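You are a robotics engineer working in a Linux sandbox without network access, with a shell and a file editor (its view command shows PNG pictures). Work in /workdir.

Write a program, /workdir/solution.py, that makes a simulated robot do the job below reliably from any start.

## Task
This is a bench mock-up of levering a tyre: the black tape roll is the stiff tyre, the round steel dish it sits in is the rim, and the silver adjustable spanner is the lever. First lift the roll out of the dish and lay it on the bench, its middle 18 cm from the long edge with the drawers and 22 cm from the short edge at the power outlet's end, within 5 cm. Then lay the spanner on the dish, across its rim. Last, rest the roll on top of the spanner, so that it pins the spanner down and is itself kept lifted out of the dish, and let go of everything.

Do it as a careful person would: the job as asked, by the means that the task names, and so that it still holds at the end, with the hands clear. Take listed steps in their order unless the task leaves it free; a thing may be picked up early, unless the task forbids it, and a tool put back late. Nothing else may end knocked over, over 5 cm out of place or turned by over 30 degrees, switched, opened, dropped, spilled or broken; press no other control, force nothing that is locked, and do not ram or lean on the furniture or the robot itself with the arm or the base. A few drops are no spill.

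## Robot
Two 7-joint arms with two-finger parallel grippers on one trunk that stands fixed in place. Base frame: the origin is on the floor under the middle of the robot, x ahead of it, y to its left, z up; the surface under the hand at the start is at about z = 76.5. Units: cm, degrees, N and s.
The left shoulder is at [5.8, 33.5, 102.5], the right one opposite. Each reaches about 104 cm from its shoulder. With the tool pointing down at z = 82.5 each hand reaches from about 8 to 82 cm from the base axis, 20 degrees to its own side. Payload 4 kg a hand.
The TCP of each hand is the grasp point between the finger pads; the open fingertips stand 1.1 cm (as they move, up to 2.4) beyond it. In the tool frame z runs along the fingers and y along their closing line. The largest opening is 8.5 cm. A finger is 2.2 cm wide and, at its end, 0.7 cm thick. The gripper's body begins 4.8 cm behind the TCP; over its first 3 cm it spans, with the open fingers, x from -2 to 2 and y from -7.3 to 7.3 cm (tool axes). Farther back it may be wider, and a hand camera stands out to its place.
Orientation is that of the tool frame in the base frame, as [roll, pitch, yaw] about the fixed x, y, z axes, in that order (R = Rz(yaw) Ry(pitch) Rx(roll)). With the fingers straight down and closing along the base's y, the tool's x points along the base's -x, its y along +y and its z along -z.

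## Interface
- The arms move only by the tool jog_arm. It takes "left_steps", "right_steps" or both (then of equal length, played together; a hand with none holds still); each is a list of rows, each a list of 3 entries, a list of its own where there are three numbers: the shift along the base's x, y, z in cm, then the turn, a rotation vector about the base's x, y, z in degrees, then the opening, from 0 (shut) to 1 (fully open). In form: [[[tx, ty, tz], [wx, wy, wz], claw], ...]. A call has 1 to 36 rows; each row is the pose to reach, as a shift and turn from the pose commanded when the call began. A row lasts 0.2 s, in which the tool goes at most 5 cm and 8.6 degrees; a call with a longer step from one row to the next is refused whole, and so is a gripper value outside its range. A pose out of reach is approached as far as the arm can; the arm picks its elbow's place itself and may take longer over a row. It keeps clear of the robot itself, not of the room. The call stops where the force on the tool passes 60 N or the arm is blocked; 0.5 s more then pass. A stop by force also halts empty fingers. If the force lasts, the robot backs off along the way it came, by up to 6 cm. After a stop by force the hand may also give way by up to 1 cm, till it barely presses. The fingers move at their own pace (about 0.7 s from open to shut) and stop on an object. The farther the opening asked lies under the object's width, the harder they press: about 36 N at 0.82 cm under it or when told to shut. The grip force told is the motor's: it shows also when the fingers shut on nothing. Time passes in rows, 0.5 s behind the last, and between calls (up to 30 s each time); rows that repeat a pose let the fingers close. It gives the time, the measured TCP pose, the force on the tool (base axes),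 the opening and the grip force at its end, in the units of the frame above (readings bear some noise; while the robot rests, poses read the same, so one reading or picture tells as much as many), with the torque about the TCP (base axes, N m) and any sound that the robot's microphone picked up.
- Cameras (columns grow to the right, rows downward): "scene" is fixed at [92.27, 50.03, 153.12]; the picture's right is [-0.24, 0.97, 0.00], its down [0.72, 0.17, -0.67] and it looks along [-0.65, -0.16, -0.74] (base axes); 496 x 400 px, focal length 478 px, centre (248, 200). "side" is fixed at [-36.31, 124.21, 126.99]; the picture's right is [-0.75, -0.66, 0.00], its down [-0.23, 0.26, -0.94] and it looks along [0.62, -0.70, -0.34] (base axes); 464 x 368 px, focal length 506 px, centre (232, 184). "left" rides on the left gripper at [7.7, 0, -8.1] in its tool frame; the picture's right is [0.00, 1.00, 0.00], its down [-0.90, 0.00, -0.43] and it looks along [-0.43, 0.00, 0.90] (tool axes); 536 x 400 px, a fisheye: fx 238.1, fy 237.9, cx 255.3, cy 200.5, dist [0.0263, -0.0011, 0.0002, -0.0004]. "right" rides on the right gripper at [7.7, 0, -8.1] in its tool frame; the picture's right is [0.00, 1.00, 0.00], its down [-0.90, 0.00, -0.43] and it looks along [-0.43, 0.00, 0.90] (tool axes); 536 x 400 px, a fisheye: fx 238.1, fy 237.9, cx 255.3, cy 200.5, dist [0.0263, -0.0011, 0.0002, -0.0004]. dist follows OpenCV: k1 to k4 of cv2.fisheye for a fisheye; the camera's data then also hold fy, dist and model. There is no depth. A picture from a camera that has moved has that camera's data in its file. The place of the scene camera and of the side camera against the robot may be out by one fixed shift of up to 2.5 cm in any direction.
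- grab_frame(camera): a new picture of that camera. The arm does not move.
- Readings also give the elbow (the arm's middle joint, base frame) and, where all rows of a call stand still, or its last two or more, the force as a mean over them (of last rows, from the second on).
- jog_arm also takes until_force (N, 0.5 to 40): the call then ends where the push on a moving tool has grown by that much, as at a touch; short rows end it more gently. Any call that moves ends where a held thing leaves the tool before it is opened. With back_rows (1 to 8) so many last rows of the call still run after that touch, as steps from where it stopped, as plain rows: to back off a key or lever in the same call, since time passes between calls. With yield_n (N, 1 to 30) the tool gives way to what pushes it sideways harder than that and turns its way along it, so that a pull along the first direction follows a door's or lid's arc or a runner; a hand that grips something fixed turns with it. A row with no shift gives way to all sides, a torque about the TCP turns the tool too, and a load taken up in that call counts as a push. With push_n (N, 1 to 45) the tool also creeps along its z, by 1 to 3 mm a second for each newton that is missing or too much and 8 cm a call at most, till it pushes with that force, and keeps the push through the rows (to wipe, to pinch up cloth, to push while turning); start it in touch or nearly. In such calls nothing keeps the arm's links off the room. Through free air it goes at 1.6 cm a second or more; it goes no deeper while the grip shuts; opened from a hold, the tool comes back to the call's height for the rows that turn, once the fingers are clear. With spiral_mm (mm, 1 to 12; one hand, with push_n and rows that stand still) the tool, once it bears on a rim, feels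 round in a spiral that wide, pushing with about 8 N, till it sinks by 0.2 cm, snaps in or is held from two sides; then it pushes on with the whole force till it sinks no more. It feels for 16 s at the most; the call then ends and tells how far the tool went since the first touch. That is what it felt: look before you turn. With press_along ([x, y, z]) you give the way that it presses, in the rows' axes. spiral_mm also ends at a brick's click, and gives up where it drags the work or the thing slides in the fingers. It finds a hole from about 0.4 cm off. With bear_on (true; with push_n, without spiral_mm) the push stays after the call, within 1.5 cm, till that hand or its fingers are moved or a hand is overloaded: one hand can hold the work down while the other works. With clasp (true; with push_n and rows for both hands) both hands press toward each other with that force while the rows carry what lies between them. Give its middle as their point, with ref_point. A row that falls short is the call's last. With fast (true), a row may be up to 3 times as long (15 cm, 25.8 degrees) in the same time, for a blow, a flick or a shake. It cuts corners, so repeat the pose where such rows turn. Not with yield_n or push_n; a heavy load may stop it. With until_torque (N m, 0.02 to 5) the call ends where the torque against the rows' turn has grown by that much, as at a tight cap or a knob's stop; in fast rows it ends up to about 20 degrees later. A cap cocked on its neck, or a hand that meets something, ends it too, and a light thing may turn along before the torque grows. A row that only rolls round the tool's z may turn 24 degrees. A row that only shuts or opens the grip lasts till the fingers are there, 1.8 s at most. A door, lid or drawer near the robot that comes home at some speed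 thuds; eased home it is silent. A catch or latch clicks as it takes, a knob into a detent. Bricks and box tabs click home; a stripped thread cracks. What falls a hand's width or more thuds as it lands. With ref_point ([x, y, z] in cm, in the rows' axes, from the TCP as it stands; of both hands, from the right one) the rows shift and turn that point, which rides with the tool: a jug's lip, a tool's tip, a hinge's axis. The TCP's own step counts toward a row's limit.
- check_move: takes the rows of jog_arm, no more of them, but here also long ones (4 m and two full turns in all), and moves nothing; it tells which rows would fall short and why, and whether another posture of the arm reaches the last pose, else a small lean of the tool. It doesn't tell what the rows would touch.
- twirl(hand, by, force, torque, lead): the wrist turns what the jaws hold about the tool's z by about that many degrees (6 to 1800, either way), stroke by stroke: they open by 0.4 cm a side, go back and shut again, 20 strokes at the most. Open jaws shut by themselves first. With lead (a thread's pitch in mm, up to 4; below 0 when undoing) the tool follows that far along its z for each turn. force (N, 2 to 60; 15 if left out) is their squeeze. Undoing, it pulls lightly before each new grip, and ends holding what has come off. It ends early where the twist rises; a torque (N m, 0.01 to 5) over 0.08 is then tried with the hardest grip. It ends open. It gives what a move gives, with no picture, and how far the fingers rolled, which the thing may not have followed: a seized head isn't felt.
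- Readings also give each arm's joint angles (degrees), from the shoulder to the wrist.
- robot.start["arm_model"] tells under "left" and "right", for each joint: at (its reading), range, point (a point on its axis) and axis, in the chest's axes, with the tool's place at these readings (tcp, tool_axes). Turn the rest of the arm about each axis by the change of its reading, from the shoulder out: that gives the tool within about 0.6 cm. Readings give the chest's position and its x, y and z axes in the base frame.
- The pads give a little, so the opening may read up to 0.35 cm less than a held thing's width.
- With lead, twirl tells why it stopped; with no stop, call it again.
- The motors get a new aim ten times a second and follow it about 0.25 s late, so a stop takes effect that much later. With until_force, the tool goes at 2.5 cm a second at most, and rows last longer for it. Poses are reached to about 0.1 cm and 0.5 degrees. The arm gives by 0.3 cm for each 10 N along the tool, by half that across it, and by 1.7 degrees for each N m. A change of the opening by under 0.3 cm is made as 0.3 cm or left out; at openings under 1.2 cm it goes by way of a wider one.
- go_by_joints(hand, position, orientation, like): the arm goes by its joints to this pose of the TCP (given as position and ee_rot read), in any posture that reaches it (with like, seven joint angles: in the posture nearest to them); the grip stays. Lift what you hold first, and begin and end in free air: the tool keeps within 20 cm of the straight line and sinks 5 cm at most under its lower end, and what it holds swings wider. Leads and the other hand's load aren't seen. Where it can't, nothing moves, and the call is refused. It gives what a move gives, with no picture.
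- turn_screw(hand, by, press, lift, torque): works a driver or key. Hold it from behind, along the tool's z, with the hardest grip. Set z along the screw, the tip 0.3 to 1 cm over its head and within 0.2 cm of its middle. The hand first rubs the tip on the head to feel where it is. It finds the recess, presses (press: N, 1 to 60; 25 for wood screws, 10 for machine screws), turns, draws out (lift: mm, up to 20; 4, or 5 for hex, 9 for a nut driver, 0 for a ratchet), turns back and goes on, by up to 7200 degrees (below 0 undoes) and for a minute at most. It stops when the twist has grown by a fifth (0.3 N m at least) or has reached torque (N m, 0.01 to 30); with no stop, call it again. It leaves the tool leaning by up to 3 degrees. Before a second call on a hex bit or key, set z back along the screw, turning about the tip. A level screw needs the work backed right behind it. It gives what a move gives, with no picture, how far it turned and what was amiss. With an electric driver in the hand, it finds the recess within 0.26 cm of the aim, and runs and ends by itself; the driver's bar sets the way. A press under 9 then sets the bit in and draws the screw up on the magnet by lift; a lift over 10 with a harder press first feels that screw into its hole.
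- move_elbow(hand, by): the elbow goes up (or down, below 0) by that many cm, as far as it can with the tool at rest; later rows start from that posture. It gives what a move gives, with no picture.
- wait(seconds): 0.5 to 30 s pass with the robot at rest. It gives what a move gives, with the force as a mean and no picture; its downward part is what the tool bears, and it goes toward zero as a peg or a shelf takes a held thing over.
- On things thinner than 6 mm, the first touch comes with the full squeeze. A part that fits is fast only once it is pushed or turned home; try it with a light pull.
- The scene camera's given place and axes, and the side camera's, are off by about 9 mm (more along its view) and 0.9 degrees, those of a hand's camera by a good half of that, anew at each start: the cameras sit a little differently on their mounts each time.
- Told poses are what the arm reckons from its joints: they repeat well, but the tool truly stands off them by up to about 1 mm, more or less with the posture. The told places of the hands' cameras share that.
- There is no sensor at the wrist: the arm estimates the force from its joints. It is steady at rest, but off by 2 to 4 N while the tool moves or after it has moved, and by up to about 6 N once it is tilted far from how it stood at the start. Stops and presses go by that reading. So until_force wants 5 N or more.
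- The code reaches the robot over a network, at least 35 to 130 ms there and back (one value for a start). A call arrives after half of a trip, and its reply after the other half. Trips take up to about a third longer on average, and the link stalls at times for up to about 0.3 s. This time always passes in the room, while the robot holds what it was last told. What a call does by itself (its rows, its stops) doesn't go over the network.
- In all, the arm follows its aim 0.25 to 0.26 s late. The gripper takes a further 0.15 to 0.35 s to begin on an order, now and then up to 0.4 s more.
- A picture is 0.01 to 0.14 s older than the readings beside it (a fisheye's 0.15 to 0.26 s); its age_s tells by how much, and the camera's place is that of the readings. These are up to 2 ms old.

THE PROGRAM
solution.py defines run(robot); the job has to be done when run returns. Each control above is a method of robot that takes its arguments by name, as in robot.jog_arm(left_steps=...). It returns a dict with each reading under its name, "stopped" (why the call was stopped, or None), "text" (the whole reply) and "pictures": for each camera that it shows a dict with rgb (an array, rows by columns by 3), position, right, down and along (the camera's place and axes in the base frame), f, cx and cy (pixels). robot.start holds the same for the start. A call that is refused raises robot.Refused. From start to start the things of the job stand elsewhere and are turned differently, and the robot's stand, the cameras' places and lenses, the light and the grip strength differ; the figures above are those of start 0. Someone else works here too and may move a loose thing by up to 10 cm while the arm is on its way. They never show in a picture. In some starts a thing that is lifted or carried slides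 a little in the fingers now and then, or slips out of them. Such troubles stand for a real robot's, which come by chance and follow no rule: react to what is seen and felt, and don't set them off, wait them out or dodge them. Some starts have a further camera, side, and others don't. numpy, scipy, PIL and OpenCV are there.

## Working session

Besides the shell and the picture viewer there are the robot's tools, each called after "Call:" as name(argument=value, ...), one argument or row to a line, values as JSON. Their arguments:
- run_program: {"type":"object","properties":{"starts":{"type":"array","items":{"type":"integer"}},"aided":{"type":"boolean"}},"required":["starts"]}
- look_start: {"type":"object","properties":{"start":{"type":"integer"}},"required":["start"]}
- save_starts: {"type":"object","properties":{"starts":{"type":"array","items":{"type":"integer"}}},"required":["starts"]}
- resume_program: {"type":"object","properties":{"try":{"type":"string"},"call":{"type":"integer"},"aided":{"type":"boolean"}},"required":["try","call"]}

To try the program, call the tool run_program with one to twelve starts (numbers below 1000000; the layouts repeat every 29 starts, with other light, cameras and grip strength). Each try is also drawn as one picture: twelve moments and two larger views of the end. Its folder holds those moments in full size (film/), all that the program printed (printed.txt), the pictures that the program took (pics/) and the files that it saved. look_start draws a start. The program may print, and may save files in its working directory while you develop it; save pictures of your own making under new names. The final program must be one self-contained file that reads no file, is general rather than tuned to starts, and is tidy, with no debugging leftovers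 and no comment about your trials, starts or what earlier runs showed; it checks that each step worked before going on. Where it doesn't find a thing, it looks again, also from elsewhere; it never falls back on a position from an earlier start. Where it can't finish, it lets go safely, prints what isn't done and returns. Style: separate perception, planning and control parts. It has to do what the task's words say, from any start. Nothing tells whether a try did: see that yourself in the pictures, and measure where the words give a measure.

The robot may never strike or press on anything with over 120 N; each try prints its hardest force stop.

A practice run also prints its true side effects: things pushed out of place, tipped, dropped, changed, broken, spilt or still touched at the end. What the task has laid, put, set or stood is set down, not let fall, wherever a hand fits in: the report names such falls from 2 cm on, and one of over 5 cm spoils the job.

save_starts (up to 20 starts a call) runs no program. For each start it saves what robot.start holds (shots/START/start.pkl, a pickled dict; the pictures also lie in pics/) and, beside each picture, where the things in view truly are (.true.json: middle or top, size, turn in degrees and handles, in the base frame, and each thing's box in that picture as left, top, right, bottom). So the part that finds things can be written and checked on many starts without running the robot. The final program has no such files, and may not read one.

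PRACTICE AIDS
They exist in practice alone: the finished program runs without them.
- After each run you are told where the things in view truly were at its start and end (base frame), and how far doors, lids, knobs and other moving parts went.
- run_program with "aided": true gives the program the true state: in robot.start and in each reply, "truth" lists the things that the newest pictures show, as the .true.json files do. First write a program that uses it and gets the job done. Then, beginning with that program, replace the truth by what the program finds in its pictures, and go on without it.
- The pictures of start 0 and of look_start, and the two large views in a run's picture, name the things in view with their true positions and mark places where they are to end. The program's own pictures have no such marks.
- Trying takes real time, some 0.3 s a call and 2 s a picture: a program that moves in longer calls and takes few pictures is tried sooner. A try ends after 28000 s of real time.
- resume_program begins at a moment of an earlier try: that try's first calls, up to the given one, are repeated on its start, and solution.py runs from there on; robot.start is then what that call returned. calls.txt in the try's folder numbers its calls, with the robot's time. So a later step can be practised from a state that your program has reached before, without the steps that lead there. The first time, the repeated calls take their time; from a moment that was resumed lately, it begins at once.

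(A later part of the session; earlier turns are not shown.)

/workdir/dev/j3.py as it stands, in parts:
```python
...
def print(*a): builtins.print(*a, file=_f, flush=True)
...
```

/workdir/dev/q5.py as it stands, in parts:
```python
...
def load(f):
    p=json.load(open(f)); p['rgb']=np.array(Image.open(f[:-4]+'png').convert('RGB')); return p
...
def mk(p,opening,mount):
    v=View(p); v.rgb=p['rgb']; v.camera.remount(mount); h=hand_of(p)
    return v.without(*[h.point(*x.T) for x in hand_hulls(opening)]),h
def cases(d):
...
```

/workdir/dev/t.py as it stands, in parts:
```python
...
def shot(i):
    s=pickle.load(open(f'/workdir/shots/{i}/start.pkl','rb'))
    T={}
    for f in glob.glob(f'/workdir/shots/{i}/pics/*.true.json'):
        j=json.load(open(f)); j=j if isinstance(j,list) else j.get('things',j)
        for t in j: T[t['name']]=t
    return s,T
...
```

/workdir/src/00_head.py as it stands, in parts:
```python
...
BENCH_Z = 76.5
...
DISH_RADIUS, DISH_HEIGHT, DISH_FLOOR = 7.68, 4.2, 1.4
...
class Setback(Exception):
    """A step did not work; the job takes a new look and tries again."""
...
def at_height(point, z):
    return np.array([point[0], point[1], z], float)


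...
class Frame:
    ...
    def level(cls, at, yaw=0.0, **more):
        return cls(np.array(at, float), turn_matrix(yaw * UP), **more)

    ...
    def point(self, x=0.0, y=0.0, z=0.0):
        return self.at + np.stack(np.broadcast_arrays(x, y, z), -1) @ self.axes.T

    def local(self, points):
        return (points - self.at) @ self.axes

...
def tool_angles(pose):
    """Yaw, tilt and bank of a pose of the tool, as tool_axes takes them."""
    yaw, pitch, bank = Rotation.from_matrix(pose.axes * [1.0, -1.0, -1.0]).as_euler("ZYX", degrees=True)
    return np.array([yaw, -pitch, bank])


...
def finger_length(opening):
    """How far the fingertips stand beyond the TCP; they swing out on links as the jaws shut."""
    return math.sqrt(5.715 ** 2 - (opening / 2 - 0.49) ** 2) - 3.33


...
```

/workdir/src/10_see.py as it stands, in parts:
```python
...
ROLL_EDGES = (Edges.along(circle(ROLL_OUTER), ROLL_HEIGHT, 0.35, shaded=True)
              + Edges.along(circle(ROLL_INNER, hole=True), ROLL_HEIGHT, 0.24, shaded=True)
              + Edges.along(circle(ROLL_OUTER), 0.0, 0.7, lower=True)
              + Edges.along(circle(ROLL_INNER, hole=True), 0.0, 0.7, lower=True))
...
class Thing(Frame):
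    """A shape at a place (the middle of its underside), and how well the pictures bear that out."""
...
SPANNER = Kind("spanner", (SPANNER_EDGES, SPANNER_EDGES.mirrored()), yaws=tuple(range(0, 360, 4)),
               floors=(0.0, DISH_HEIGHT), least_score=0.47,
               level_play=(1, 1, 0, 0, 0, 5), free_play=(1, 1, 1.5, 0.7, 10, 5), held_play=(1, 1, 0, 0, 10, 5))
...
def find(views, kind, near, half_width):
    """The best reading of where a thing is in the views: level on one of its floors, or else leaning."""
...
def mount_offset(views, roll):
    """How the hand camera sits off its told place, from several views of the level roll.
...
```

Call:
run_program(
  starts=[108,109,112,113,114,5003,12345,271828,314159,600017,777001,999983],
)

```text
start 108: the program ran to its end; ended at 250 s after 133 calls; force stops 0; side effects: none; picture: runs/036_start108/film.png
truly, at the start (base frame, cm): gaffer tape roll middle [72.1, 2.8, 79.1], turned -135.0 degrees; workbench front top [84.9, 26.9, 76.5], turned -135.0 degrees; adjustable spanner middle [83.2, 30.8, 77.3], turned -147.0 degrees; steel parts dish middle [72.1, 2.8, 78.6], turned -135.0 degrees; right bench drawer middle [57.2, -3.9, 65.5], slid to 0.0 (shut 0.0, open 32.0)
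truly, at the end (base frame, cm): gaffer tape roll middle [72.0, 2.7, 83.0], turned -144.0 degrees; workbench front top [84.9, 26.9, 76.5], turned -135.0 degrees; adjustable spanner middle [72.5, 2.7, 81.4], turned 156.0 degrees; steel parts dish middle [72.1, 2.7, 78.6], turned -135.0 degrees; medium lag bolt middle [88.2, 0.5, 77.3], turned -135.0 degrees; short lag bolt middle [92.4, -1.6, 77.3], turned -135.0 degrees; flat washer middle [93.0, -11.0, 76.6], turned -135.0 degrees; flat washer middle [90.6, -14.5, 76.6], turned -135.0 degrees; flat washer middle [87.0, -16.9, 76.6], turned -135.0 degrees; grey thermometer trigger middle [105.0, 20.4, 78.6], slid to -0.0 (shut 0.0, open 0.7); infrared thermometer middle [104.9, 18.5, 78.6], turned 135.0 degrees; impact socket middle [106.8, 3.5, 78.4], turned -135.0 degrees; battery charger plug middle [76.6, -54.0, 82.9], turned -135.0 degrees; impact socket middle [110.0, 8.8, 78.5], turned -135.0 degrees
truly, parts that move: right bench drawer slides from 0 (shut) to 320 (open) mm: 0 at the start, 0 to 0 on the way, 0 at the end; middle bench drawer slides from 0 (shut) to 320 (open) mm: 0 at the start, 0 to 0 on the way, 0 at the end; grey thermometer trigger slides from 0 (shut) to 7 (open) mm: -0 at the start, -0 to -0 on the way, -0 at the end
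Done.

start 109: the program ran to its end; ended at 237 s after 122 calls; force stops 0; side effects: none; picture: runs/036_start109/film.png
truly, at the start (base frame, cm): gaffer tape roll middle [72.1, 2.8, 79.1], turned -135.0 degrees; workbench front top [84.8, 26.9, 76.5], turned -135.0 degrees; adjustable spanner middle [91.2, 32.4, 77.3], turned -149.0 degrees; steel parts dish middle [72.1, 2.8, 78.6], turned -135.0 degrees; right bench drawer middle [57.2, -3.9, 65.5], slid to 0.0 (shut 0.0, open 32.0)
truly, at the end (base frame, cm): gaffer tape roll middle [72.2, 2.8, 83.0], turned -120.0 degrees; workbench front top [84.8, 26.9, 76.5], turned -135.0 degrees; adjustable spanner middle [72.6, 2.8, 81.4], turned 155.0 degrees; steel parts dish middle [72.1, 2.9, 78.6], turned -135.0 degrees; medium lag bolt middle [88.2, 0.5, 77.3], turned -135.0 degrees; short lag bolt middle [92.4, -1.6, 77.3], turned -135.0 degrees; flat washer middle [93.0, -10.9, 76.6], turned -135.0 degrees; flat washer middle [90.6, -14.5, 76.6], turned -135.0 degrees; flat washer middle [87.0, -16.9, 76.6], turned -135.0 degrees; grey thermometer trigger middle [105.0, 20.4, 78.6], slid to -0.0 (shut 0.0, open 0.7); infrared thermometer middle [104.9, 18.5, 78.6], turned 135.0 degrees; impact socket middle [106.8, 3.6, 78.4], turned -135.0 degrees; battery charger plug middle [76.6, -53.9, 82.9], turned -135.0 degrees; impact socket middle [110.0, 8.9, 78.5], turned -135.0 degrees
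truly, parts that move: right bench drawer slides from 0 (shut) to 320 (open) mm: 0 at the start, 0 to 0 on the way, 0 at the end; middle bench drawer slides from 0 (shut) to 320 (open) mm: 0 at the start, 0 to 0 on the way, 0 at the end; grey thermometer trigger slides from 0 (shut) to 7 (open) mm: -0 at the start, -0 to -0 on the way, -0 at the end
Done.

start 112: the program ran to its end; ended at 229 s after 122 calls; force stops 0; side effects: none; picture: runs/036_start112/film.png
truly, at the start (base frame, cm): gaffer tape roll middle [72.1, 2.8, 79.1], turned -135.0 degrees; workbench front top [84.8, 26.9, 76.5], turned -135.0 degrees; adjustable spanner middle [67.0, 22.1, 77.3], turned 57.0 degrees; steel parts dish middle [72.1, 2.8, 78.6], turned -135.0 degrees; right bench drawer middle [57.2, -3.9, 65.5], slid to 0.0 (shut 0.0, open 32.0); battery charger middle [78.5, -34.6, 81.8], turned -135.0 degrees; flat washer middle [87.0, -16.9, 76.6], turned -135.0 degrees; medium lag bolt middle [88.2, 0.5, 77.3], turned -135.0 degrees; flat washer middle [90.6, -14.5, 76.6], turned -135.0 degrees
truly, at the end (base frame, cm): gaffer tape roll middle [72.2, 2.7, 83.0], turned -143.0 degrees; workbench front top [84.8, 26.9, 76.5], turned -135.0 degrees; adjustable spanner middle [72.5, 2.7, 81.4], turned 154.0 degrees; steel parts dish middle [72.1, 2.7, 78.6], turned -135.0 degrees; medium lag bolt middle [88.2, 0.5, 77.3], turned -135.0 degrees; short lag bolt middle [92.4, -1.6, 77.3], turned -135.0 degrees; flat washer middle [87.0, -16.9, 76.6], turned -135.0 degrees; right bench drawer middle [57.2, -3.9, 65.5], slid to 0.0 (shut 0.0, open 32.0); flat washer middle [90.6, -14.5, 76.6], turned -135.0 degrees; flat washer middle [93.0,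 -10.9, 76.6], turned -135.0 degrees; battery charger middle [78.5, -34.6, 81.8], turned -135.0 degrees; battery charger plug middle [76.6, -53.9, 82.9], turned -135.0 degrees
truly, parts that move: right bench drawer slides from 0 (shut) to 320 (open) mm: 0 at the start, 0 to 0 on the way, 0 at the end; middle bench drawer slides from 0 (shut) to 320 (open) mm: 0 at the start, 0 to 0 on the way, 0 at the end; grey thermometer trigger slides from 0 (shut) to 7 (open) mm: -0 at the start, -0 to -0 on the way, -0 at the end
Done.

start 113: the program ran to its end; ended at 224 s after 124 calls; force stops 0; side effects: none; picture: runs/036_start113/film.png
truly, at the start (base frame, cm): gaffer tape roll middle [65.1, 2.8, 79.1], turned -135.0 degrees; workbench front top [77.8, 26.9, 76.5], turned -135.0 degrees; adjustable spanner middle [80.2, 36.8, 77.3], turned -24.0 degrees; steel parts dish middle [65.1, 2.8, 78.6], turned -135.0 degrees; battery charger plug middle [69.5, -53.9, 82.9], turned -135.0 degrees; battery charger cord middle [69.1, -48.5, 77.3]; middle bench drawer middle [79.7, 25.7, 65.5], slid to 0.0 (shut 0.0, open 32.0)
truly, at the end (base frame, cm): gaffer tape roll middle [65.1, 3.1, 83.0], turned -130.0 degrees; workbench front top [77.8, 26.9, 76.5], turned -135.0 degrees; adjustable spanner middle [64.7, 3.2, 81.4], turned -26.0 degrees; steel parts dish middle [65.1, 3.0, 78.6], turned -133.0 degrees; medium lag bolt middle [81.1, 0.5, 77.3], turned -135.0 degrees; short lag bolt middle [85.3, -1.6, 77.3], turned -135.0 degrees; battery charger plug middle [69.5, -53.9, 82.9], turned -135.0 degrees; flat washer middle [85.9, -10.9, 76.6], turned -135.0 degrees; flat washer middle [83.5, -14.5, 76.6], turned -135.0 degrees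; flat washer middle [80.0, -16.9, 76.6], turned -135.0 degrees; grey thermometer trigger middle [97.9, 20.4, 78.6], slid to -0.0 (shut 0.0, open 0.7); infrared thermometer middle [97.8, 18.5, 78.6], turned 135.0 degrees; battery charger cord middle [69.1, -48.5, 77.3]; impact socket middle [99.7, 3.6, 78.4], turned -135.0 degrees; impact socket middle [102.9, 8.9, 78.5], turned -135.0 degrees
truly, parts that move: middle bench drawer slides from 0 (shut) to 320 (open) mm: 0 at the start, 0 to 0 on the way, 0 at the end; right bench drawer slides from 0 (shut) to 320 (open) mm: 0 at the start, 0 to 0 on the way, 0 at the end; grey thermometer trigger slides from 0 (shut) to 7 (open) mm: -0 at the start, -0 to -0 on the way, -0 at the end
Done.

start 114: the program ran to its end; ended at 412 s after 224 calls; force stops 0; side effects: none; picture: runs/036_start114/film.png
truly, at the start (base frame, cm): gaffer tape roll middle [65.1, 2.8, 79.1], turned -135.0 degrees; workbench front top [77.8, 26.9, 76.5], turned -135.0 degrees; adjustable spanner middle [61.8, 20.2, 77.3], turned 45.0 degrees; steel parts dish middle [65.1, 2.8, 78.6], turned -135.0 degrees; right bench drawer middle [50.1, -3.9, 65.5], slid to 0.0 (shut 0.0, open 32.0); battery charger middle [71.4, -34.6, 81.8], turned -135.0 degrees
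truly, at the end (base frame, cm): gaffer tape roll middle [65.1, 2.7, 83.0], turned -131.0 degrees; workbench front top [77.8, 26.9, 76.5], turned -135.0 degrees; adjustable spanner middle [64.6, 2.9, 81.4], turned -26.0 degrees; steel parts dish middle [65.0, 2.8, 78.6], turned -135.0 degrees; medium lag bolt middle [81.1, 0.5, 77.3], turned -135.0 degrees; short lag bolt middle [85.3, -1.6, 77.3], turned -135.0 degrees; battery charger plug middle [69.5, -53.9, 82.9], turned -135.0 degrees; flat washer middle [85.9, -10.9, 76.6], turned -135.0 degrees; flat washer middle [83.5, -14.5, 76.6], turned -135.0 degrees; right bench drawer middle [50.1, -3.9, 65.5], slid to 0.0 (shut 0.0, open 32.0); flat washer middle [80.0, -16.9, 76.6], turned -135.0 degrees; middle bench drawer middle [79.7, 25.7, 65.5], slid to 0.0 (shut 0.0, open 32.0); grey thermometer trigger middle [97.9, 20.4, 78.6], slid to -0.0 (shut 0.0, open 0.7); battery charger cord middle [69.1, -48.5, 77.3]; infrared thermometer middle [97.8, 18.5, 78.6], turned 135.0 degrees; impact socket middle [99.7, 3.6, 78.4], turned -135.0 degrees
truly, parts that move: right bench drawer slides from 0 (shut) to 320 (open) mm: 0 at the start, 0 to 0 on the way, 0 at the end; middle bench drawer slides from 0 (shut) to 320 (open) mm: 0 at the start, 0 to 0 on the way, 0 at the end; grey thermometer trigger slides from 0 (shut) to 7 (open) mm: -0 at the start, -0 to -0 on the way, -0 at the end
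Setback: the arm stopped in row 8 (left hand): the held thing left the tool.
Setback: the arm stopped in row 8 (left hand): the held thing left the tool.
Setback: the arm stopped in row 7 (left hand): the held thing left the tool.
Setback: the arm stopped in row 5 (left hand): the held thing left the tool.
Done.

start 5003: the program ran to its end; ended at 226 s after 122 calls; force stops 0; side effects: none; picture: runs/036_start5003/film.png
truly, at the start (base frame, cm): gaffer tape roll middle [72.1, 2.8, 79.1], turned -135.0 degrees; workbench front top [84.8, 26.9, 76.5], turned -135.0 degrees; adjustable spanner middle [81.2, 17.5, 77.3], turned -18.0 degrees; steel parts dish middle [72.1, 2.8, 78.6], turned -135.0 degrees; right bench drawer middle [57.2, -3.9, 65.5], slid to 0.0 (shut 0.0, open 32.0)
truly, at the end (base frame, cm): gaffer tape roll middle [72.4, 2.7, 83.0], turned -121.0 degrees; workbench front top [84.8, 26.9, 76.5], turned -135.0 degrees; adjustable spanner middle [71.8, 2.9, 81.4], turned -23.0 degrees; steel parts dish middle [72.2, 2.9, 78.6], turned -135.0 degrees; medium lag bolt middle [88.2, 0.5, 77.3], turned -135.0 degrees; short lag bolt middle [92.4, -1.6, 77.3], turned -135.0 degrees; flat washer middle [93.0, -10.9, 76.6], turned -135.0 degrees; flat washer middle [90.6, -14.5, 76.6], turned -135.0 degrees; flat washer middle [87.0, -16.9, 76.6], turned -135.0 degrees; grey thermometer trigger middle [105.0, 20.4, 78.6], slid to -0.0 (shut 0.0, open 0.7); infrared thermometer middle [104.9, 18.5, 78.6], turned 135.0 degrees; impact socket middle [106.8, 3.6, 78.4], turned -135.0 degrees; battery charger plug middle [76.6, -53.9, 82.9], turned -135.0 degrees; impact socket middle [110.0, 8.9, 78.5], turned -135.0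 degrees
truly, parts that move: right bench drawer slides from 0 (shut) to 320 (open) mm: 0 at the start, 0 to 0 on the way, 0 at the end; middle bench drawer slides from 0 (shut) to 320 (open) mm: 0 at the start, 0 to 0 on the way, 0 at the end; grey thermometer trigger slides from 0 (shut) to 7 (open) mm: -0 at the start, -0 to -0 on the way, -0 at the end
Done.

start 12345: the program ran to its end; ended at 247 s after 126 calls; force stops 0; side effects: none; picture: runs/036_start12345/film.png
truly, at the start (base frame, cm): gaffer tape roll middle [44.0, 43.0, 79.1], turned -90.0 degrees; workbench front top [36.0, 69.0, 76.5], turned -90.0 degrees; adjustable spanner middle [32.3, 71.1, 77.3], turned 90.0 degrees; steel parts dish middle [44.0, 43.0, 78.6], turned -90.0 degrees; medium lag bolt middle [57.0, 52.7, 77.3], turned -90.0 degrees; short lag bolt middle [61.5, 54.2, 77.3], turned -90.0 degrees; flat washer middle [68.5, 48.0, 76.6], turned -90.0 degrees; impact socket middle [68.0, 68.0, 78.4], turned -90.0 degrees; grey thermometer trigger middle [54.8, 78.7, 78.6], slid to -0.0 (shut 0.0, open 0.7); flat washer middle [69.3, 43.8, 76.6], turned -90.0 degrees; infrared thermometer middle [56.1, 77.2, 78.6], turned 180.0 degrees; flat washer middle [68.5, 39.6, 76.6], turned -90.0 degrees; impact socket middle [66.5, 74.0, 78.5], turned -90.0 degrees; wood chip middle [74.0, 66.5, 76.6], turned 53.0 degrees
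truly, at the end (base frame, cm): gaffer tape roll middle [44.1, 42.6, 83.0], turned -93.0 degrees; workbench front top [36.0, 69.0, 76.5], turned -90.0 degrees; adjustable spanner middle [43.7, 42.4, 81.4], turned 12.0 degrees; steel parts dish middle [44.0, 42.5, 78.6], turned -90.0 degrees; medium lag bolt middle [57.0, 52.7, 77.3], turned -90.0 degrees; short lag bolt middle [61.5, 54.2, 77.3], turned -90.0 degrees; flat washer middle [68.5, 39.6, 76.6], turned -90.0 degrees; flat washer middle [69.3, 43.8, 76.6], turned -90.0 degrees; flat washer middle [68.5, 48.0, 76.6], turned -90.0 degrees; battery charger middle [75.0, 21.0, 81.8], turned -90.0 degrees
truly, parts that move: grey thermometer trigger slides from 0 (shut) to 7 (open) mm: -0 at the start, -0 to -0 on the way, -0 at the end; right bench drawer slides from 0 (shut) to 320 (open) mm: 0 at the start, 0 to 0 on the way, 0 at the end; middle bench drawer slides from 0 (shut) to 320 (open) mm: 0 at the start, 0 to 0 on the way, 0 at the end
Done.

start 271828: the program ran to its end; ended at 224 s after 124 calls; force stops 0; side effects: none; picture: runs/036_start271828/film.png
truly, at the start (base frame, cm): gaffer tape roll middle [68.6, -0.7, 79.1], turned -135.0 degrees; workbench front top [81.3, 23.4, 76.5], turned -135.0 degrees; adjustable spanner middle [78.8, 23.4, 77.3], turned -35.0 degrees; steel parts dish middle [68.6, -0.7, 78.6], turned -135.0 degrees; right bench drawer middle [53.7, -7.4, 65.5], slid to 0.0 (shut 0.0, open 32.0); battery charger middle [75.0, -38.2, 81.8], turned -135.0 degrees; flat washer middle [83.5, -20.4, 76.6], turned -135.0 degrees; flat washer middle [87.0, -18.0, 76.6], turned -135.0 degrees; medium lag bolt middle [84.7, -3.0, 77.3],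 turned -135.0 degrees; battery charger cord middle [72.7, -52.1, 77.3]
truly, at the end (base frame, cm): gaffer tape roll middle [68.5, -0.8, 83.0], turned -141.0 degrees; workbench front top [81.3, 23.4, 76.5], turned -135.0 degrees; adjustable spanner middle [68.2, -0.7, 81.4], turned -30.0 degrees; steel parts dish middle [68.6, -0.9, 78.6], turned -135.0 degrees; medium lag bolt middle [84.7, -3.0, 77.3], turned -135.0 degrees; right bench drawer middle [53.7, -7.4, 65.5], slid to 0.0 (shut 0.0, open 32.0); short lag bolt middle [88.9, -5.2, 77.3], turned -135.0 degrees; flat washer middle [83.5, -20.4, 76.6], turned -135.0 degrees; flat washer middle [87.0, -18.0, 76.6], turned -135.0 degrees; flat washer middle [89.5, -14.5, 76.6], turned -135.0 degrees; battery charger plug middle [73.1, -57.5, 82.9], turned -135.0 degrees; battery charger middle [75.0, -38.2, 81.8], turned -135.0 degrees; battery charger cord middle [72.7, -52.1, 77.3]
truly, parts that move: right bench drawer slides from 0 (shut) to 320 (open) mm: 0 at the start, 0 to 0 on the way, 0 at the end; middle bench drawer slides from 0 (shut) to 320 (open) mm: 0 at the start, 0 to 0 on the way, 0 at the end; grey thermometer trigger slides from 0 (shut) to 7 (open) mm: -0 at the start, -0 to -0 on the way, -0 at the end
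Done.

start 314159: the program ran to its end; ended at 224 s after 122 calls; force stops 0; side effects: none; picture: runs/036_start314159/film.png
truly, at the start (base frame, cm): gaffer tape roll middle [68.6, -0.7, 79.1], turned -135.0 degrees; workbench front top [81.3, 23.3, 76.5], turned -135.0 degrees; adjustable spanner middle [79.0, 27.4, 77.3], turned -51.0 degrees; steel parts dish middle [68.6, -0.7, 78.6], turned -135.0 degrees; right bench drawer middle [53.7, -7.4, 65.5], slid to 0.0 (shut 0.0, open 32.0)
truly, at the end (base frame, cm): gaffer tape roll middle [68.4, -0.9, 83.0], turned -129.0 degrees; workbench front top [81.3, 23.3, 76.5], turned -135.0 degrees; adjustable spanner middle [68.2, -0.5, 81.4], turned -30.0 degrees; steel parts dish middle [68.6, -0.6, 78.6], turned -135.0 degrees; medium lag bolt middle [84.7, -3.0, 77.3], turned -135.0 degrees; right bench drawer middle [53.7, -7.4, 65.5], slid to 0.0 (shut 0.0, open 32.0); short lag bolt middle [88.9, -5.2, 77.3], turned -135.0 degrees; flat washer middle [83.5, -20.4, 76.6], turned -135.0 degrees; flat washer middle [87.0, -18.0, 76.6], turned -135.0 degrees; flat washer middle [89.4, -14.5, 76.6], turned -135.0 degrees; battery charger plug middle [73.1, -57.5, 82.9], turned -135.0 degrees; battery charger middle [75.0, -38.2, 81.8], turned -135.0 degrees; battery charger cord middle [72.7, -52.1, 77.3]
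truly, parts that move: right bench drawer slides from 0 (shut) to 320 (open) mm: 0 at the start, 0 to 0 on the way, 0 at the end; middle bench drawer slides from 0 (shut) to 320 (open) mm: 0 at the start, 0 to 0 on the way, 0 at the end; grey thermometer trigger slides from 0 (shut) to 7 (open) mm: -0 at the start, -0 to -0 on the way, -0 at the end; left bench drawer slides from 0 (shut) to 320 (open) mm: 0 at the start, 0 to 0 on the way, 0 at the end
Done.

start 600017: the program ran to its end; ended at 337 s after 163 calls; force stops 0; side effects: none; picture: runs/036_start600017/film.png
truly, at the start (base frame, cm): gaffer tape roll middle [65.1, -4.2, 79.1], turned -135.0 degrees; workbench front top [77.8, 19.8, 76.5], turned -135.0 degrees; adjustable spanner middle [87.2, 23.0, 77.3], turned -111.0 degrees; steel parts dish middle [65.1, -4.2, 78.6], turned -135.0 degrees; right bench drawer middle [50.1, -10.9, 65.5], slid to 0.0 (shut 0.0, open 32.0); battery charger middle [71.4, -41.7, 81.8], turned -135.0 degrees; flat washer middle [80.0, -24.0, 76.6], turned -135.0 degrees; medium lag bolt middle [81.1, -6.5, 77.3], turned -135.0 degrees; flat washer middle [83.5, -21.6, 76.6], turned -135.0 degrees; short lag bolt middle [85.3, -8.7, 77.3], turned -135.0 degrees; flat washer middle [85.9, -18.0, 76.6], turned -135.0 degrees
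truly, at the end (base frame, cm): gaffer tape roll middle [64.9, -4.4, 83.0], turned -136.0 degrees; workbench front top [77.8, 19.8, 76.5], turned -135.0 degrees; adjustable spanner middle [65.4, -4.5, 81.4], turned 148.0 degrees; steel parts dish middle [65.0, -4.3, 78.6], turned -135.0 degrees; medium lag bolt middle [81.1, -6.5, 77.3], turned -135.0 degrees; short lag bolt middle [85.3, -8.7, 77.3], turned -135.0 degrees; flat washer middle [85.9, -18.0, 76.6], turned -135.0 degrees; flat washer middle [83.5, -21.6, 76.6], turned -135.0 degrees; flat washer middle [80.0, -24.0, 76.6], turned -135.0 degrees; battery charger plug middle [69.5, -61.0, 82.9], turned -135.0 degrees; grey thermometer trigger middle [97.9, 13.3, 78.6], slid to -0.0 (shut 0.0, open 0.7); middle bench drawer middle [79.7, 18.6, 65.5], slid to 0.0 (shut 0.0, open 32.0); infrared thermometer middle [97.8, 11.4, 78.6], turned 135.0 degrees; right bench drawer middle [50.1, -10.9, 65.5], slid to 0.0 (shut 0.0, open 32.0); impact socket middle [99.7, -3.5, 78.4], turned -135.0 degrees; battery charger cord middle [69.1, -55.6, 77.3]
truly, parts that move: right bench drawer slides from 0 (shut) to 320 (open) mm: 0 at the start, 0 to 0 on the way, 0 at the end; middle bench drawer slides from 0 (shut) to 320 (open) mm: 0 at the start, 0 to 0 on the way, 0 at the end; grey thermometer trigger slides from 0 (shut) to 7 (open) mm: -0 at the start, -0 to -0 on the way, -0 at the end
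Done.

start 777001: the program ran to its end; ended at 253 s after 133 calls; force stops 0; side effects: none; picture: runs/036_start777001/film.png
truly, at the start (base frame, cm): gaffer tape roll middle [72.1, 2.8, 79.1], turned -135.0 degrees; workbench front top [84.8, 26.9, 76.5], turned -135.0 degrees; adjustable spanner middle [92.8, 38.3, 77.3], turned -179.0 degrees; steel parts dish middle [72.1, 2.8, 78.6], turned -135.0 degrees; right bench drawer middle [57.2, -3.9, 65.5], slid to 0.0 (shut 0.0, open 32.0)
truly, at the end (base frame, cm): gaffer tape roll middle [72.2, 2.9, 83.0], turned -121.0 degrees; workbench front top [84.8, 26.9, 76.5], turned -135.0 degrees; adjustable spanner middle [72.7, 2.8, 81.4], turned 155.0 degrees; steel parts dish middle [72.1, 2.9, 78.6], turned -135.0 degrees; medium lag bolt middle [88.2, 0.5, 77.3], turned -135.0 degrees; short lag bolt middle [92.4, -1.6, 77.3], turned -135.0 degrees; flat washer middle [87.0, -16.9, 76.6], turned -135.0 degrees; flat washer middle [90.6, -14.5, 76.6], turned -135.0 degrees; flat washer middle [93.0, -10.9, 76.6], turned -135.0 degrees; battery charger middle [78.5, -34.6, 81.8], turned -135.0 degrees; battery charger plug middle [76.6, -53.9, 82.9], turned -135.0 degrees
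truly, parts that move: right bench drawer slides from 0 (shut) to 320 (open) mm: 0 at the start, 0 to 0 on the way, 0 at the end; middle bench drawer slides from 0 (shut) to 320 (open) mm: 0 at the start, 0 to 0 on the way, 0 at the end; grey thermometer trigger slides from 0 (shut) to 7 (open) mm: -0 at the start, -0 to -0 on the way, -0 at the end
Done.

start 999983: the program ran to its end; ended at 275 s after 150 calls; force stops 0; side effects: none; picture: runs/036_start999983/film.png
truly, at the start (base frame, cm): gaffer tape roll middle [68.6, -0.7, 79.1], turned -135.0 degrees; workbench front top [81.3, 23.4, 76.5], turned -135.0 degrees; adjustable spanner middle [85.8, 26.4, 77.3], turned 141.0 degrees; steel parts dish middle [68.6, -0.7, 78.6], turned -135.0 degrees; right bench drawer middle [53.7, -7.4, 65.5], slid to 0.0 (shut 0.0, open 32.0)
truly, at the end (base frame, cm): gaffer tape roll middle [68.6, -0.9, 83.0], turned -125.0 degrees; workbench front top [81.3, 23.4, 76.5], turned -135.0 degrees; adjustable spanner middle [69.0, -0.8, 81.4], turned 152.0 degrees; steel parts dish middle [68.6, -0.7, 78.6], turned -135.0 degrees; medium lag bolt middle [84.7, -3.0, 77.3], turned -135.0 degrees; short lag bolt middle [88.9, -5.2, 77.3], turned -135.0 degrees; flat washer middle [89.5, -14.5, 76.6], turned -135.0 degrees; flat washer middle [87.0, -18.0, 76.6], turned -135.0 degrees; flat washer middle [83.5, -20.4, 76.6], turned -135.0 degrees; grey thermometer trigger middle [101.5, 16.9, 78.6], slid to -0.0 (shut 0.0, open 0.7); battery charger plug middle [73.1, -57.5, 82.9], turned -135.0 degrees; infrared thermometer middle [101.3, 15.0, 78.6], turned 135.0 degrees; impact socket middle [103.2, 0.0, 78.4], turned -135.0 degrees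; impact socket middle [106.4, 5.3, 78.5], turned -135.0 degrees; battery charger cord middle [72.7, -52.1, 77.3]
truly, parts that move: right bench drawer slides from 0 (shut) to 320 (open) mm: 0 at the start, 0 to 0 on the way, 0 at the end; middle bench drawer slides from 0 (shut) to 320 (open) mm: 0 at the start, 0 to 0 on the way, 0 at the end; grey thermometer trigger slides from 0 (shut) to 7 (open) mm: -0 at the start, -0 to -0 on the way, -0 at the end; left bench drawer slides from 0 (shut) to 320 (open) mm: 0 at the start, 0 to 0 on the way, 0 at the end
Setback: the arm stopped in row 8 (left hand): the held thing left the tool.
Done.
```

View /workdir/runs/036_start114/film.png

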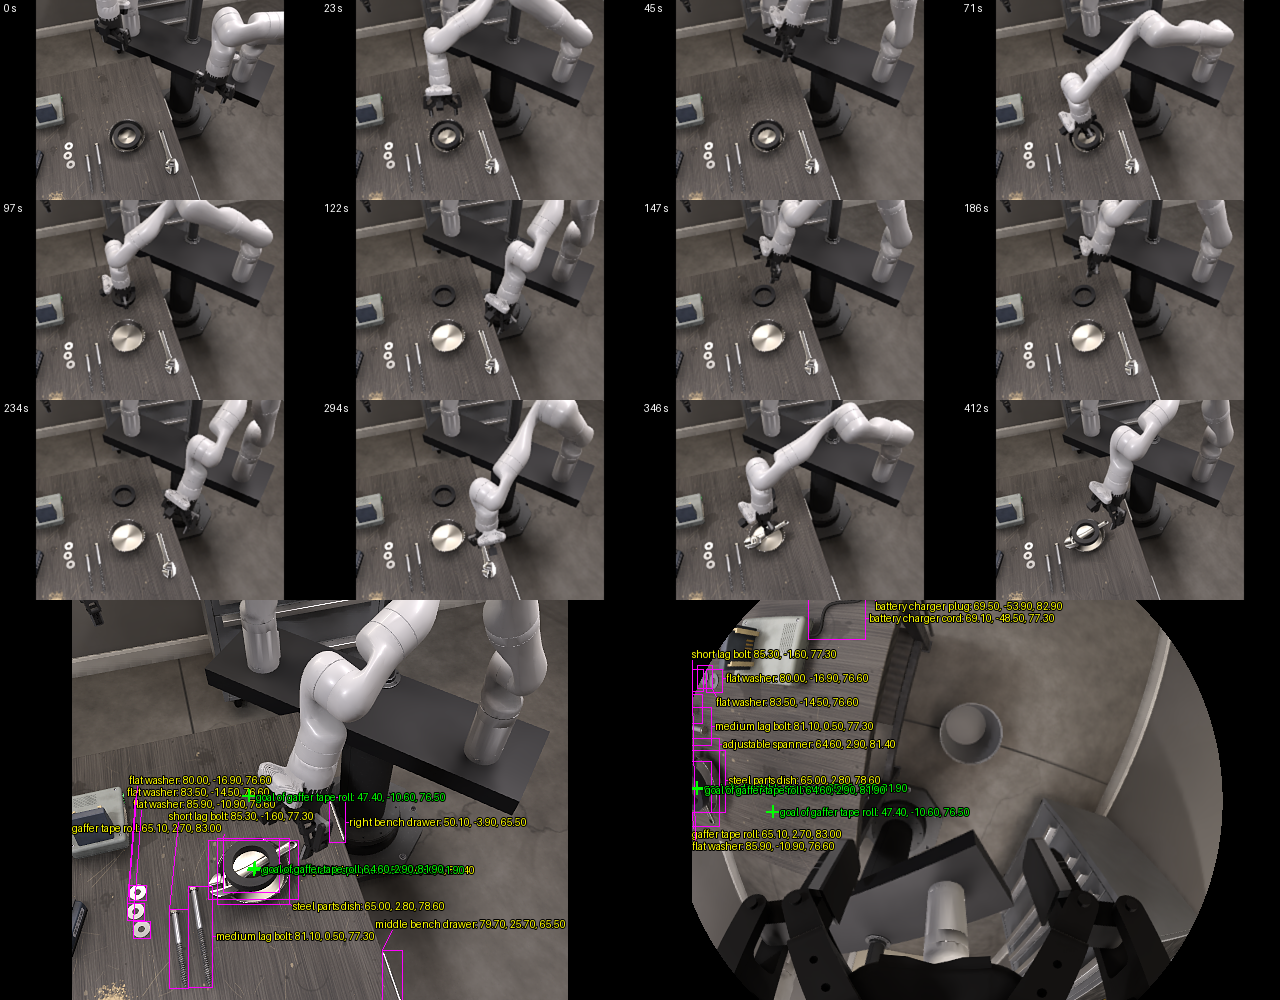

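```bash
cd /workdir; cp solution.py backup_v3.py; for n in 114 999983; do echo == $n; python - <<EOF
import json,glob
for f in sorted(glob.glob('runs/036_start$n/pics/*_left.json'))[8:]:
    p=json.load(open(f)); print(f.split('/')[-1][:3],[round(x) for x in p['position']],end='; ')
print()
EOF
done
```

```text
== 114
033 [65, 3, 103]; 035 [65, 3, 104]; 038 [65, 3, 104]; 043 [73, 3, 93]; 053 [73, 3, 89]; 056 [73, 3, 93]; 060 [56, -13, 89]; 071 [48, -11, 104]; 075 [61, 19, 104]; 079 [65, 3, 104]; 082 [62, 20, 104]; 088 [67, 26, 91]; 091 [67, 26, 87]; 099 [48, -11, 104]; 102 [62, 20, 107]; 106 [65, 3, 104]; 109 [62, 20, 104]; 114 [68, 26, 91]; 118 [68, 26, 87]; 125 [48, -11, 104]; 128 [62, 20, 107]; 132 [65, 3, 104]; 135 [62, 20, 104]; 140 [68, 26, 92]; 143 [68, 26, 87]; 151 [48, -10, 104]; 155 [62, 20, 107]; 158 [65, 3, 104]; 161 [63, 20, 104]; 166 [69, 26, 91]; 170 [69, 26, 87]; 177 [48, -10, 104]; 181 [63, 20, 105]; 184 [65, 3, 104]; 187 [63, 20, 104]; 192 [69, 26, 91]; 197 [63, 20, 104]; 200 [57, 15, 104]; 204 [62, 21, 91]; 208 [62, 21, 87]; 210 [62, 21, 93]; 212 [66, 15, 93]; 214 [71, -1, 93]; 224 [48, -11, 104]; 227 [64, 3, 106]; 229 [68, 10, 106]; 233 [48, -11, 104]; 237 [49, -19, 92]; 240 [49, -19, 88]; 242 [49, -19, 95]; 245 [56, -14, 95]; 249 [69, -4, 95]; 256 [65, 3, 107]; 259 [65, 3, 106]; 261 [68, 10, 106]; 
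== 999983
033 [69, -1, 104]; 035 [69, -1, 104]; 037 [69, -1, 104]; 043 [72, -8, 93]; 053 [72, -8, 89]; 056 [72, -8, 94]; 060 [53, -23, 89]; 071 [51, -15, 104]; 075 [84, 27, 104]; 079 [69, -1, 104]; 082 [86, 26, 104]; 088 [88, 24, 94]; 091 [88, 24, 90]; 094 [88, 24, 95]; 097 [77, 5, 95]; 104 [51, -15, 104]; 108 [69, -1, 107]; 110 [66, -7, 106]; 112 [69, -1, 104]; 115 [70, 0, 106]; 117 [66, -7, 106]; 122 [74, -2, 96]; 125 [74, -2, 93]; 128 [74, -2, 95]; 129 [74, -2, 95]; 131 [73, -3, 94]; 141 [51, -15, 104]; 145 [69, -1, 106]; 147 [73, 6, 106]; 150 [51, -15, 104]; 155 [52, -22, 93]; 158 [51, -22, 89]; 161 [51, -22, 96]; 163 [59, -17, 96]; 166 [72, -8, 95]; 174 [69, -1, 107]; 176 [69, -1, 106]; 178 [73, 6, 106]; 
```

Call:
save_starts(
  starts=[108,109,112,113,114,5003,12345,271828,314159,600017,777001,999983],
)

```text
shots/108: start.pkl, pics/000_scene.true.json, pics/000_right.true.json, pics/000_left.true.json, pics/000_side.true.json
shots/109: start.pkl, pics/000_scene.true.json, pics/000_right.true.json, pics/000_left.true.json, pics/000_side.true.json
shots/112: start.pkl, pics/000_scene.true.json, pics/000_right.true.json, pics/000_left.true.json, pics/000_side.true.json
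shots/113: start.pkl, pics/000_scene.true.json, pics/000_right.true.json, pics/000_left.true.json, pics/000_side.true.json
shots/114: start.pkl, pics/000_scene.true.json, pics/000_right.true.json, pics/000_left.true.json, pics/000_side.true.json
shots/5003: start.pkl, pics/000_scene.true.json, pics/000_right.true.json, pics/000_left.true.json, pics/000_side.true.json
shots/12345: start.pkl, pics/000_scene.true.json, pics/000_right.true.json, pics/000_left.true.json, pics/000_side.true.json
shots/271828: start.pkl, pics/000_scene.true.json, pics/000_right.true.json, pics/000_left.true.json, pics/000_side.true.json
shots/314159: start.pkl, pics/000_scene.true.json, pics/000_right.true.json, pics/000_left.true.json, pics/000_side.true.json
shots/600017: start.pkl, pics/000_scene.true.json, pics/000_right.true.json, pics/000_left.true.json, pics/000_side.true.json
shots/777001: start.pkl, pics/000_scene.true.json, pics/000_right.true.json, pics/000_left.true.json, pics/000_side.true.json
shots/999983: start.pkl, pics/000_scene.true.json, pics/000_right.true.json, pics/000_left.true.json, pics/000_side.true.json
```

```bash
cd /workdir; python - <<'EOF'
import cv2,numpy as np
d='runs/036_start114/pics/'
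ims=[cv2.imread(d+f'{n}_left.png')[60:360,120:400] for n in ('088','091','118','143','170','204','208','210')]
ims=[cv2.convertScaleAbs(i,alpha=1.3) for i in ims]
cv2.imwrite('/tmp/m114.png',np.vstack([np.hstack(ims[:4]),np.hstack(ims[4:])]))
EOF
sed -n 68,82p runs/036_start114/calls.txt | tr '\n' ';'; echo
cat > dev/q8.py <<'EOF'
import sys; exec(open('/workdir/dev/q5.py').read().split("def cases(")[0])
d=sys.argv[1]; n=int(d.split('start')[1]); s,T=shot(n)
fs=sorted(glob.glob(d+'/pics/*_left.json'))[1:]; ps=[load(f) for f in fs[:6]]
roll=Thing.level(at_height(T[R]['centre'],BENCH_Z+DISH_FLOOR),edges=ROLL_EDGES)
mount,roll=mount_offset([mk(p,8.5,np.zeros(6))[0] for p in ps[1:5]],roll)
print('true',T[S]['centre'],T[S]['yaw'])
for k in sys.argv[2:]:
    k,op=k.split(':'); v,h=mk(load(f'{d}/pics/{k}_left.json'),float(op),mount)
    sp=find([v],SPANNER,h.point(z=2),10.0)
    print(k,'hand',h.at,tool_angles(h),'spanner',sp.at,'%.1f score %.2f'%(sp.yaw,sp.score),'tips',sp.local(h.point(z=finger_length(2)-.5)))
EOF
python dev/q8.py runs/036_start114 088:4 091:1.8 114:4 118:1.8 143:1.8 170:1.8 208:1.8
```

```text
68 125.4 s go_by_joints;69 129.0 s jog_arm;70 129.1 s grab_frame;71 133.2 s jog_arm;72 134.7 s jog_arm;73 134.8 s grab_frame;74 138.3 s jog_arm;75 140.1 s jog_arm;76 143.8 s go_by_joints;77 145.0 s jog_arm;78 147.2 s jog_arm;79 147.2 s grab_frame;80 150.5 s go_by_joints;81 151.6 s jog_arm;82 151.7 s grab_frame;
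true [61.8, 20.2, 77.3] 45.0
088 hand [62.1  21.12 83.  ] [45.17  2.16  0.37] spanner [61.55 20.23 76.5 ] 45.3 score 0.85 tips [1.09 0.24 4.64]
091 hand [62.15 20.92 79.11] [45.18  2.03 -0.12] spanner [61.51 20.22 76.5 ] 45.5 score 0.80 tips [1.01 0.03 0.75]
114 hand [62.29 21.12 83.03] [43.66  2.14  0.12] spanner [61.71 20.26 76.5 ] 44.0 score 0.86 tips [1.08 0.22 4.67]
118 hand [62.27 20.99 79.08] [43.69  2.15  0.09] spanner [61.62 20.31 76.5 ] 44.3 score 0.78 tips [1.01 0.04 0.72]
143 hand [62.78 21.16 79.03] [44.95  2.07  0.12] spanner [62.1  20.41 76.5 ] 45.5 score 0.77 tips [1.08 0.04 0.67]
170 hand [63.85 20.8  79.02] [43.73  2.14 -0.38] spanner [63.28 19.96 76.5 ] 45.7 score 0.77 tips [1.07 0.17 0.66]
208 hand [57.23 15.42 79.05] [46.93  2.12  0.06] spanner [56.56 14.63 76.5 ] 47.6 score 0.79 tips [1.11 0.04 0.69]
```

View /tmp/m114.png

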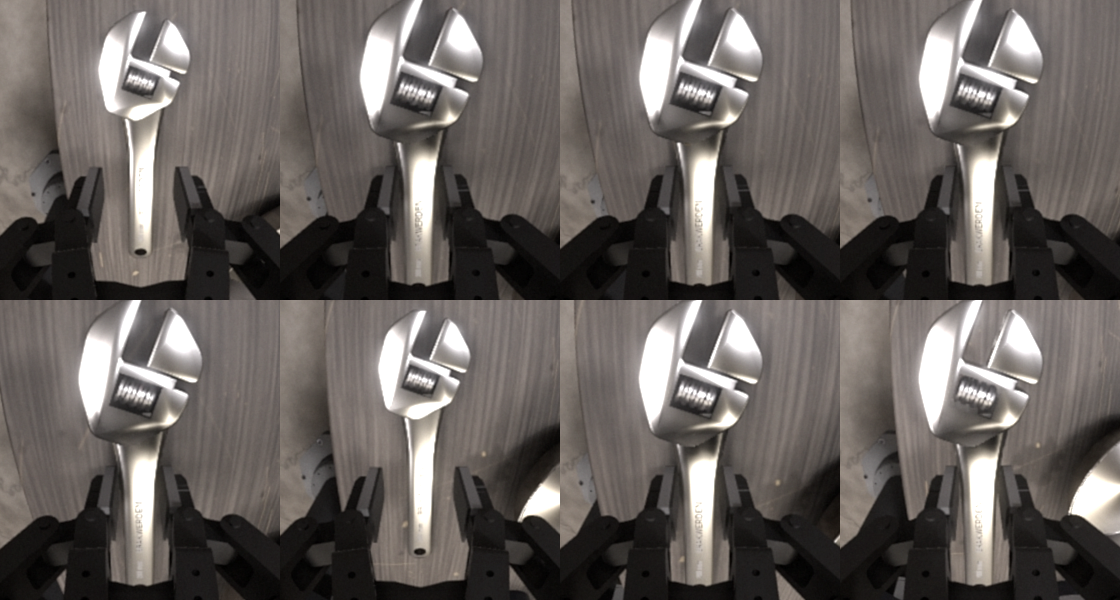

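```bash
cd /workdir; for d in runs/02[5-9]* runs/03*; do c=$(grep -c "^Setback.*\(left the tool\|lost what\)" $d/printed.txt); [ "$c" -gt 0 ] && echo -n "$(basename $d):$c "; done; echo; ls -d runs/*start27 runs/*start56 runs/*start85 2>/dev/null | tr '\n' ' '; echo; cat dev/tracer.py; cat dev/tr.sh dev/t1.sh mk.sh
```

```text
029_start14:1 029_start22:1 029_start24:3 031_start13:1 032_start90:1 036_start114:4 036_start999983:1 
runs/024_start27 


# ---- development tracing (not part of the final program) ----
import pickle, time, traceback
_f = open('trace.txt', 'w'); _L = []; _W = {}
np.set_printoptions(precision=2, suppress=True, linewidth=200)
def _fmt(x):
    if isinstance(x, Thing): return '<%s y%.1f l%.1f s%.2f%s>' % (x.at, x.yaw, x.lean, x.score, ' M' if x.edges is SPANNER.shapes[1] else '')
    if isinstance(x, Frame): return '<%s %s>' % (x.at, tool_angles(x).round(0))
    if isinstance(x, Kind): return x.name
    if isinstance(x, Grip): return 'grip %s o%.1f %s' % (_fmt(x.path[-1]), x.opening, x.sound)
    if isinstance(x, (float, np.floating)): return '%.2f' % x
    if isinstance(x, (tuple, list)): return ' '.join(_fmt(y) for y in x if not isinstance(y, View))
    if isinstance(x, View): return ''
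    return str(x)
def log(*a): _f.write(_fmt(a) + '\n'); _f.flush()
_N = {'roll': 'gaffer tape roll', 'spanner': 'adjustable spanner', 'dish': 'steel parts dish'}
def _true(name):
    t = _W.get(_N[name]); return 'TRUE %s y%s t%s' % (t['centre'], t['yaw'], t['tilt']) if t else ''
def _wrap_method(cls, name, show):
    f = getattr(cls, name)
    def g(self, *a, **k):
        r = f(self, *a, **k); show(self, a, k, r); return r
    setattr(cls, name, g)
_wrap_method(Lookout, 'locate', lambda s, a, k, r: log('t%.0f' % s.arm.reading['time_s'], 'locate', a[0], r[0], _true(a[0].name), 'pic', len(_L) - 1))
_wrap_method(Lookout, 'survey', lambda s, a, k, r: log('survey', s.mount, s.known[ROLL], 'corner', r, 'rest', rest_seat(r).at))
_wrap_method(Job, 'plan_grip', lambda s, a, k, r: log(r, 'local', s.known[a[0]].local(r.path[-1].at), 'skew', wrap(2 * (r.path[-1].yaw - s.known[a[0]].yaw)) / 2))
_wrap_method(Job, 'shut_on', lambda s, a, k, r: log('shut', s.arm.opening, s.arm.reading['left_grasp_force'], s.arm.pose.at - a[1][-1].at))
_wrap_method(Job, 'lower', lambda s, a, k, r: log('lower', a[0], s.arm.pose.at - a[0].at, s.arm.reading['left_force'], 'w', s.arm.opening))
_wrap_method(Job, 'measure_load', lambda s, a, k, r: log('held', s.load.at(s.arm.pose), 'w', s.arm.opening, _true(s.load.kind.name), 'pic', len(_L) - 1))
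_wrap_method(Arm, '_jog', lambda s, a, k, r: r and log('STOP', r, s.pose, s.opening))
_ist = is_still_there
def is_still_there(view, kind, thing):
    r = _ist(view, kind, thing); log('still', kind, r, fit([view], thing, kind.play(thing)), find([view], kind, thing.at, 10.0), _true(kind.name), 'pic', len(_L) - 1); return r
_wrap_method(Job, 'improve_lie', lambda s, a, k, r: log('drag', s.known[SPANNER], s.arm.pose, s.arm.opening))
_wrap_method(Planner, 'better_lie', lambda s, a, k, r: log('lie', a[0], a[1], _true('spanner'), '->', r))
_wrap_method(Job, 'tow_dish', lambda s, a, k, r: log('tow', a[0], s.arm.pose))
_wrap_method(Job, 'locate_dish', lambda s, a, k, r: log('shove', s.shove))
_wrap_method(Job, 'let_go', lambda s, a, k, r: log('LET GO'))
_run = run
def run(robot):
    job = Job(robot); grab = robot.grab_frame
    class Proxy:
        start, Refused = robot.start, robot.Refused
        def grab_frame(self, camera):
            r = grab(camera=camera)
            for t in r.get('truth') or []: _W[t['name']] = t
            _L.append(dict(tag=camera, pic=r['pictures'][camera], truth=dict(_W), opening=job.arm.opening, pose=(job.arm.pose.at, job.arm.pose.axes), mount=job.lookout.mount))
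            return r
    job.lookout.robot = Proxy()
    try:
        globals().get('_hook', lambda j: None)(job); job.run()
    except Exception: log(traceback.format_exc()); print('CRASH')
    log('end t', job.arm.reading['time_s'], job.steps_done)
    pickle.dump(_L, open('log.pkl', 'wb'))
#!/bin/bash
# compact trace: tr.sh run [pattern]
for d in /workdir/runs/$1*; do echo "== $d"; sed -e 's/stopped in row \([0-9]*\) (left hand): the force on the tool changed by as much as was asked; the commanded pose now lies on the row.s line, as far along as the tool got/touch row \1/' -e 's/  */ /g' $d/trace.txt | grep -E "${2:-.}" | cut -c1-230; done
#!/bin/bash
# one trace from a marker on: t1.sh run_dir [from] [lines]
echo "== $1"; sed -e 's/stopped in row \([0-9]*\) (left hand): the force on the tool changed.*tool got/touch row \1/' -e 's/; the commanded pose is now the measured one//' -e 's/  */ /g' /workdir/runs/$1/trace.txt | sed -n "/${2:-survey}/,\$p" | grep -vE 'locate roll|^shove' | cut -c1-180 | head -${3:-40}
#!/bin/bash
cd /workdir; cat src/00_head.py src/10_see.py src/20_plan.py src/30_ctrl.py src/40_job.py "$@" > solution.py; python3 -m py_compile solution.py && echo built $(wc -l < solution.py)
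```

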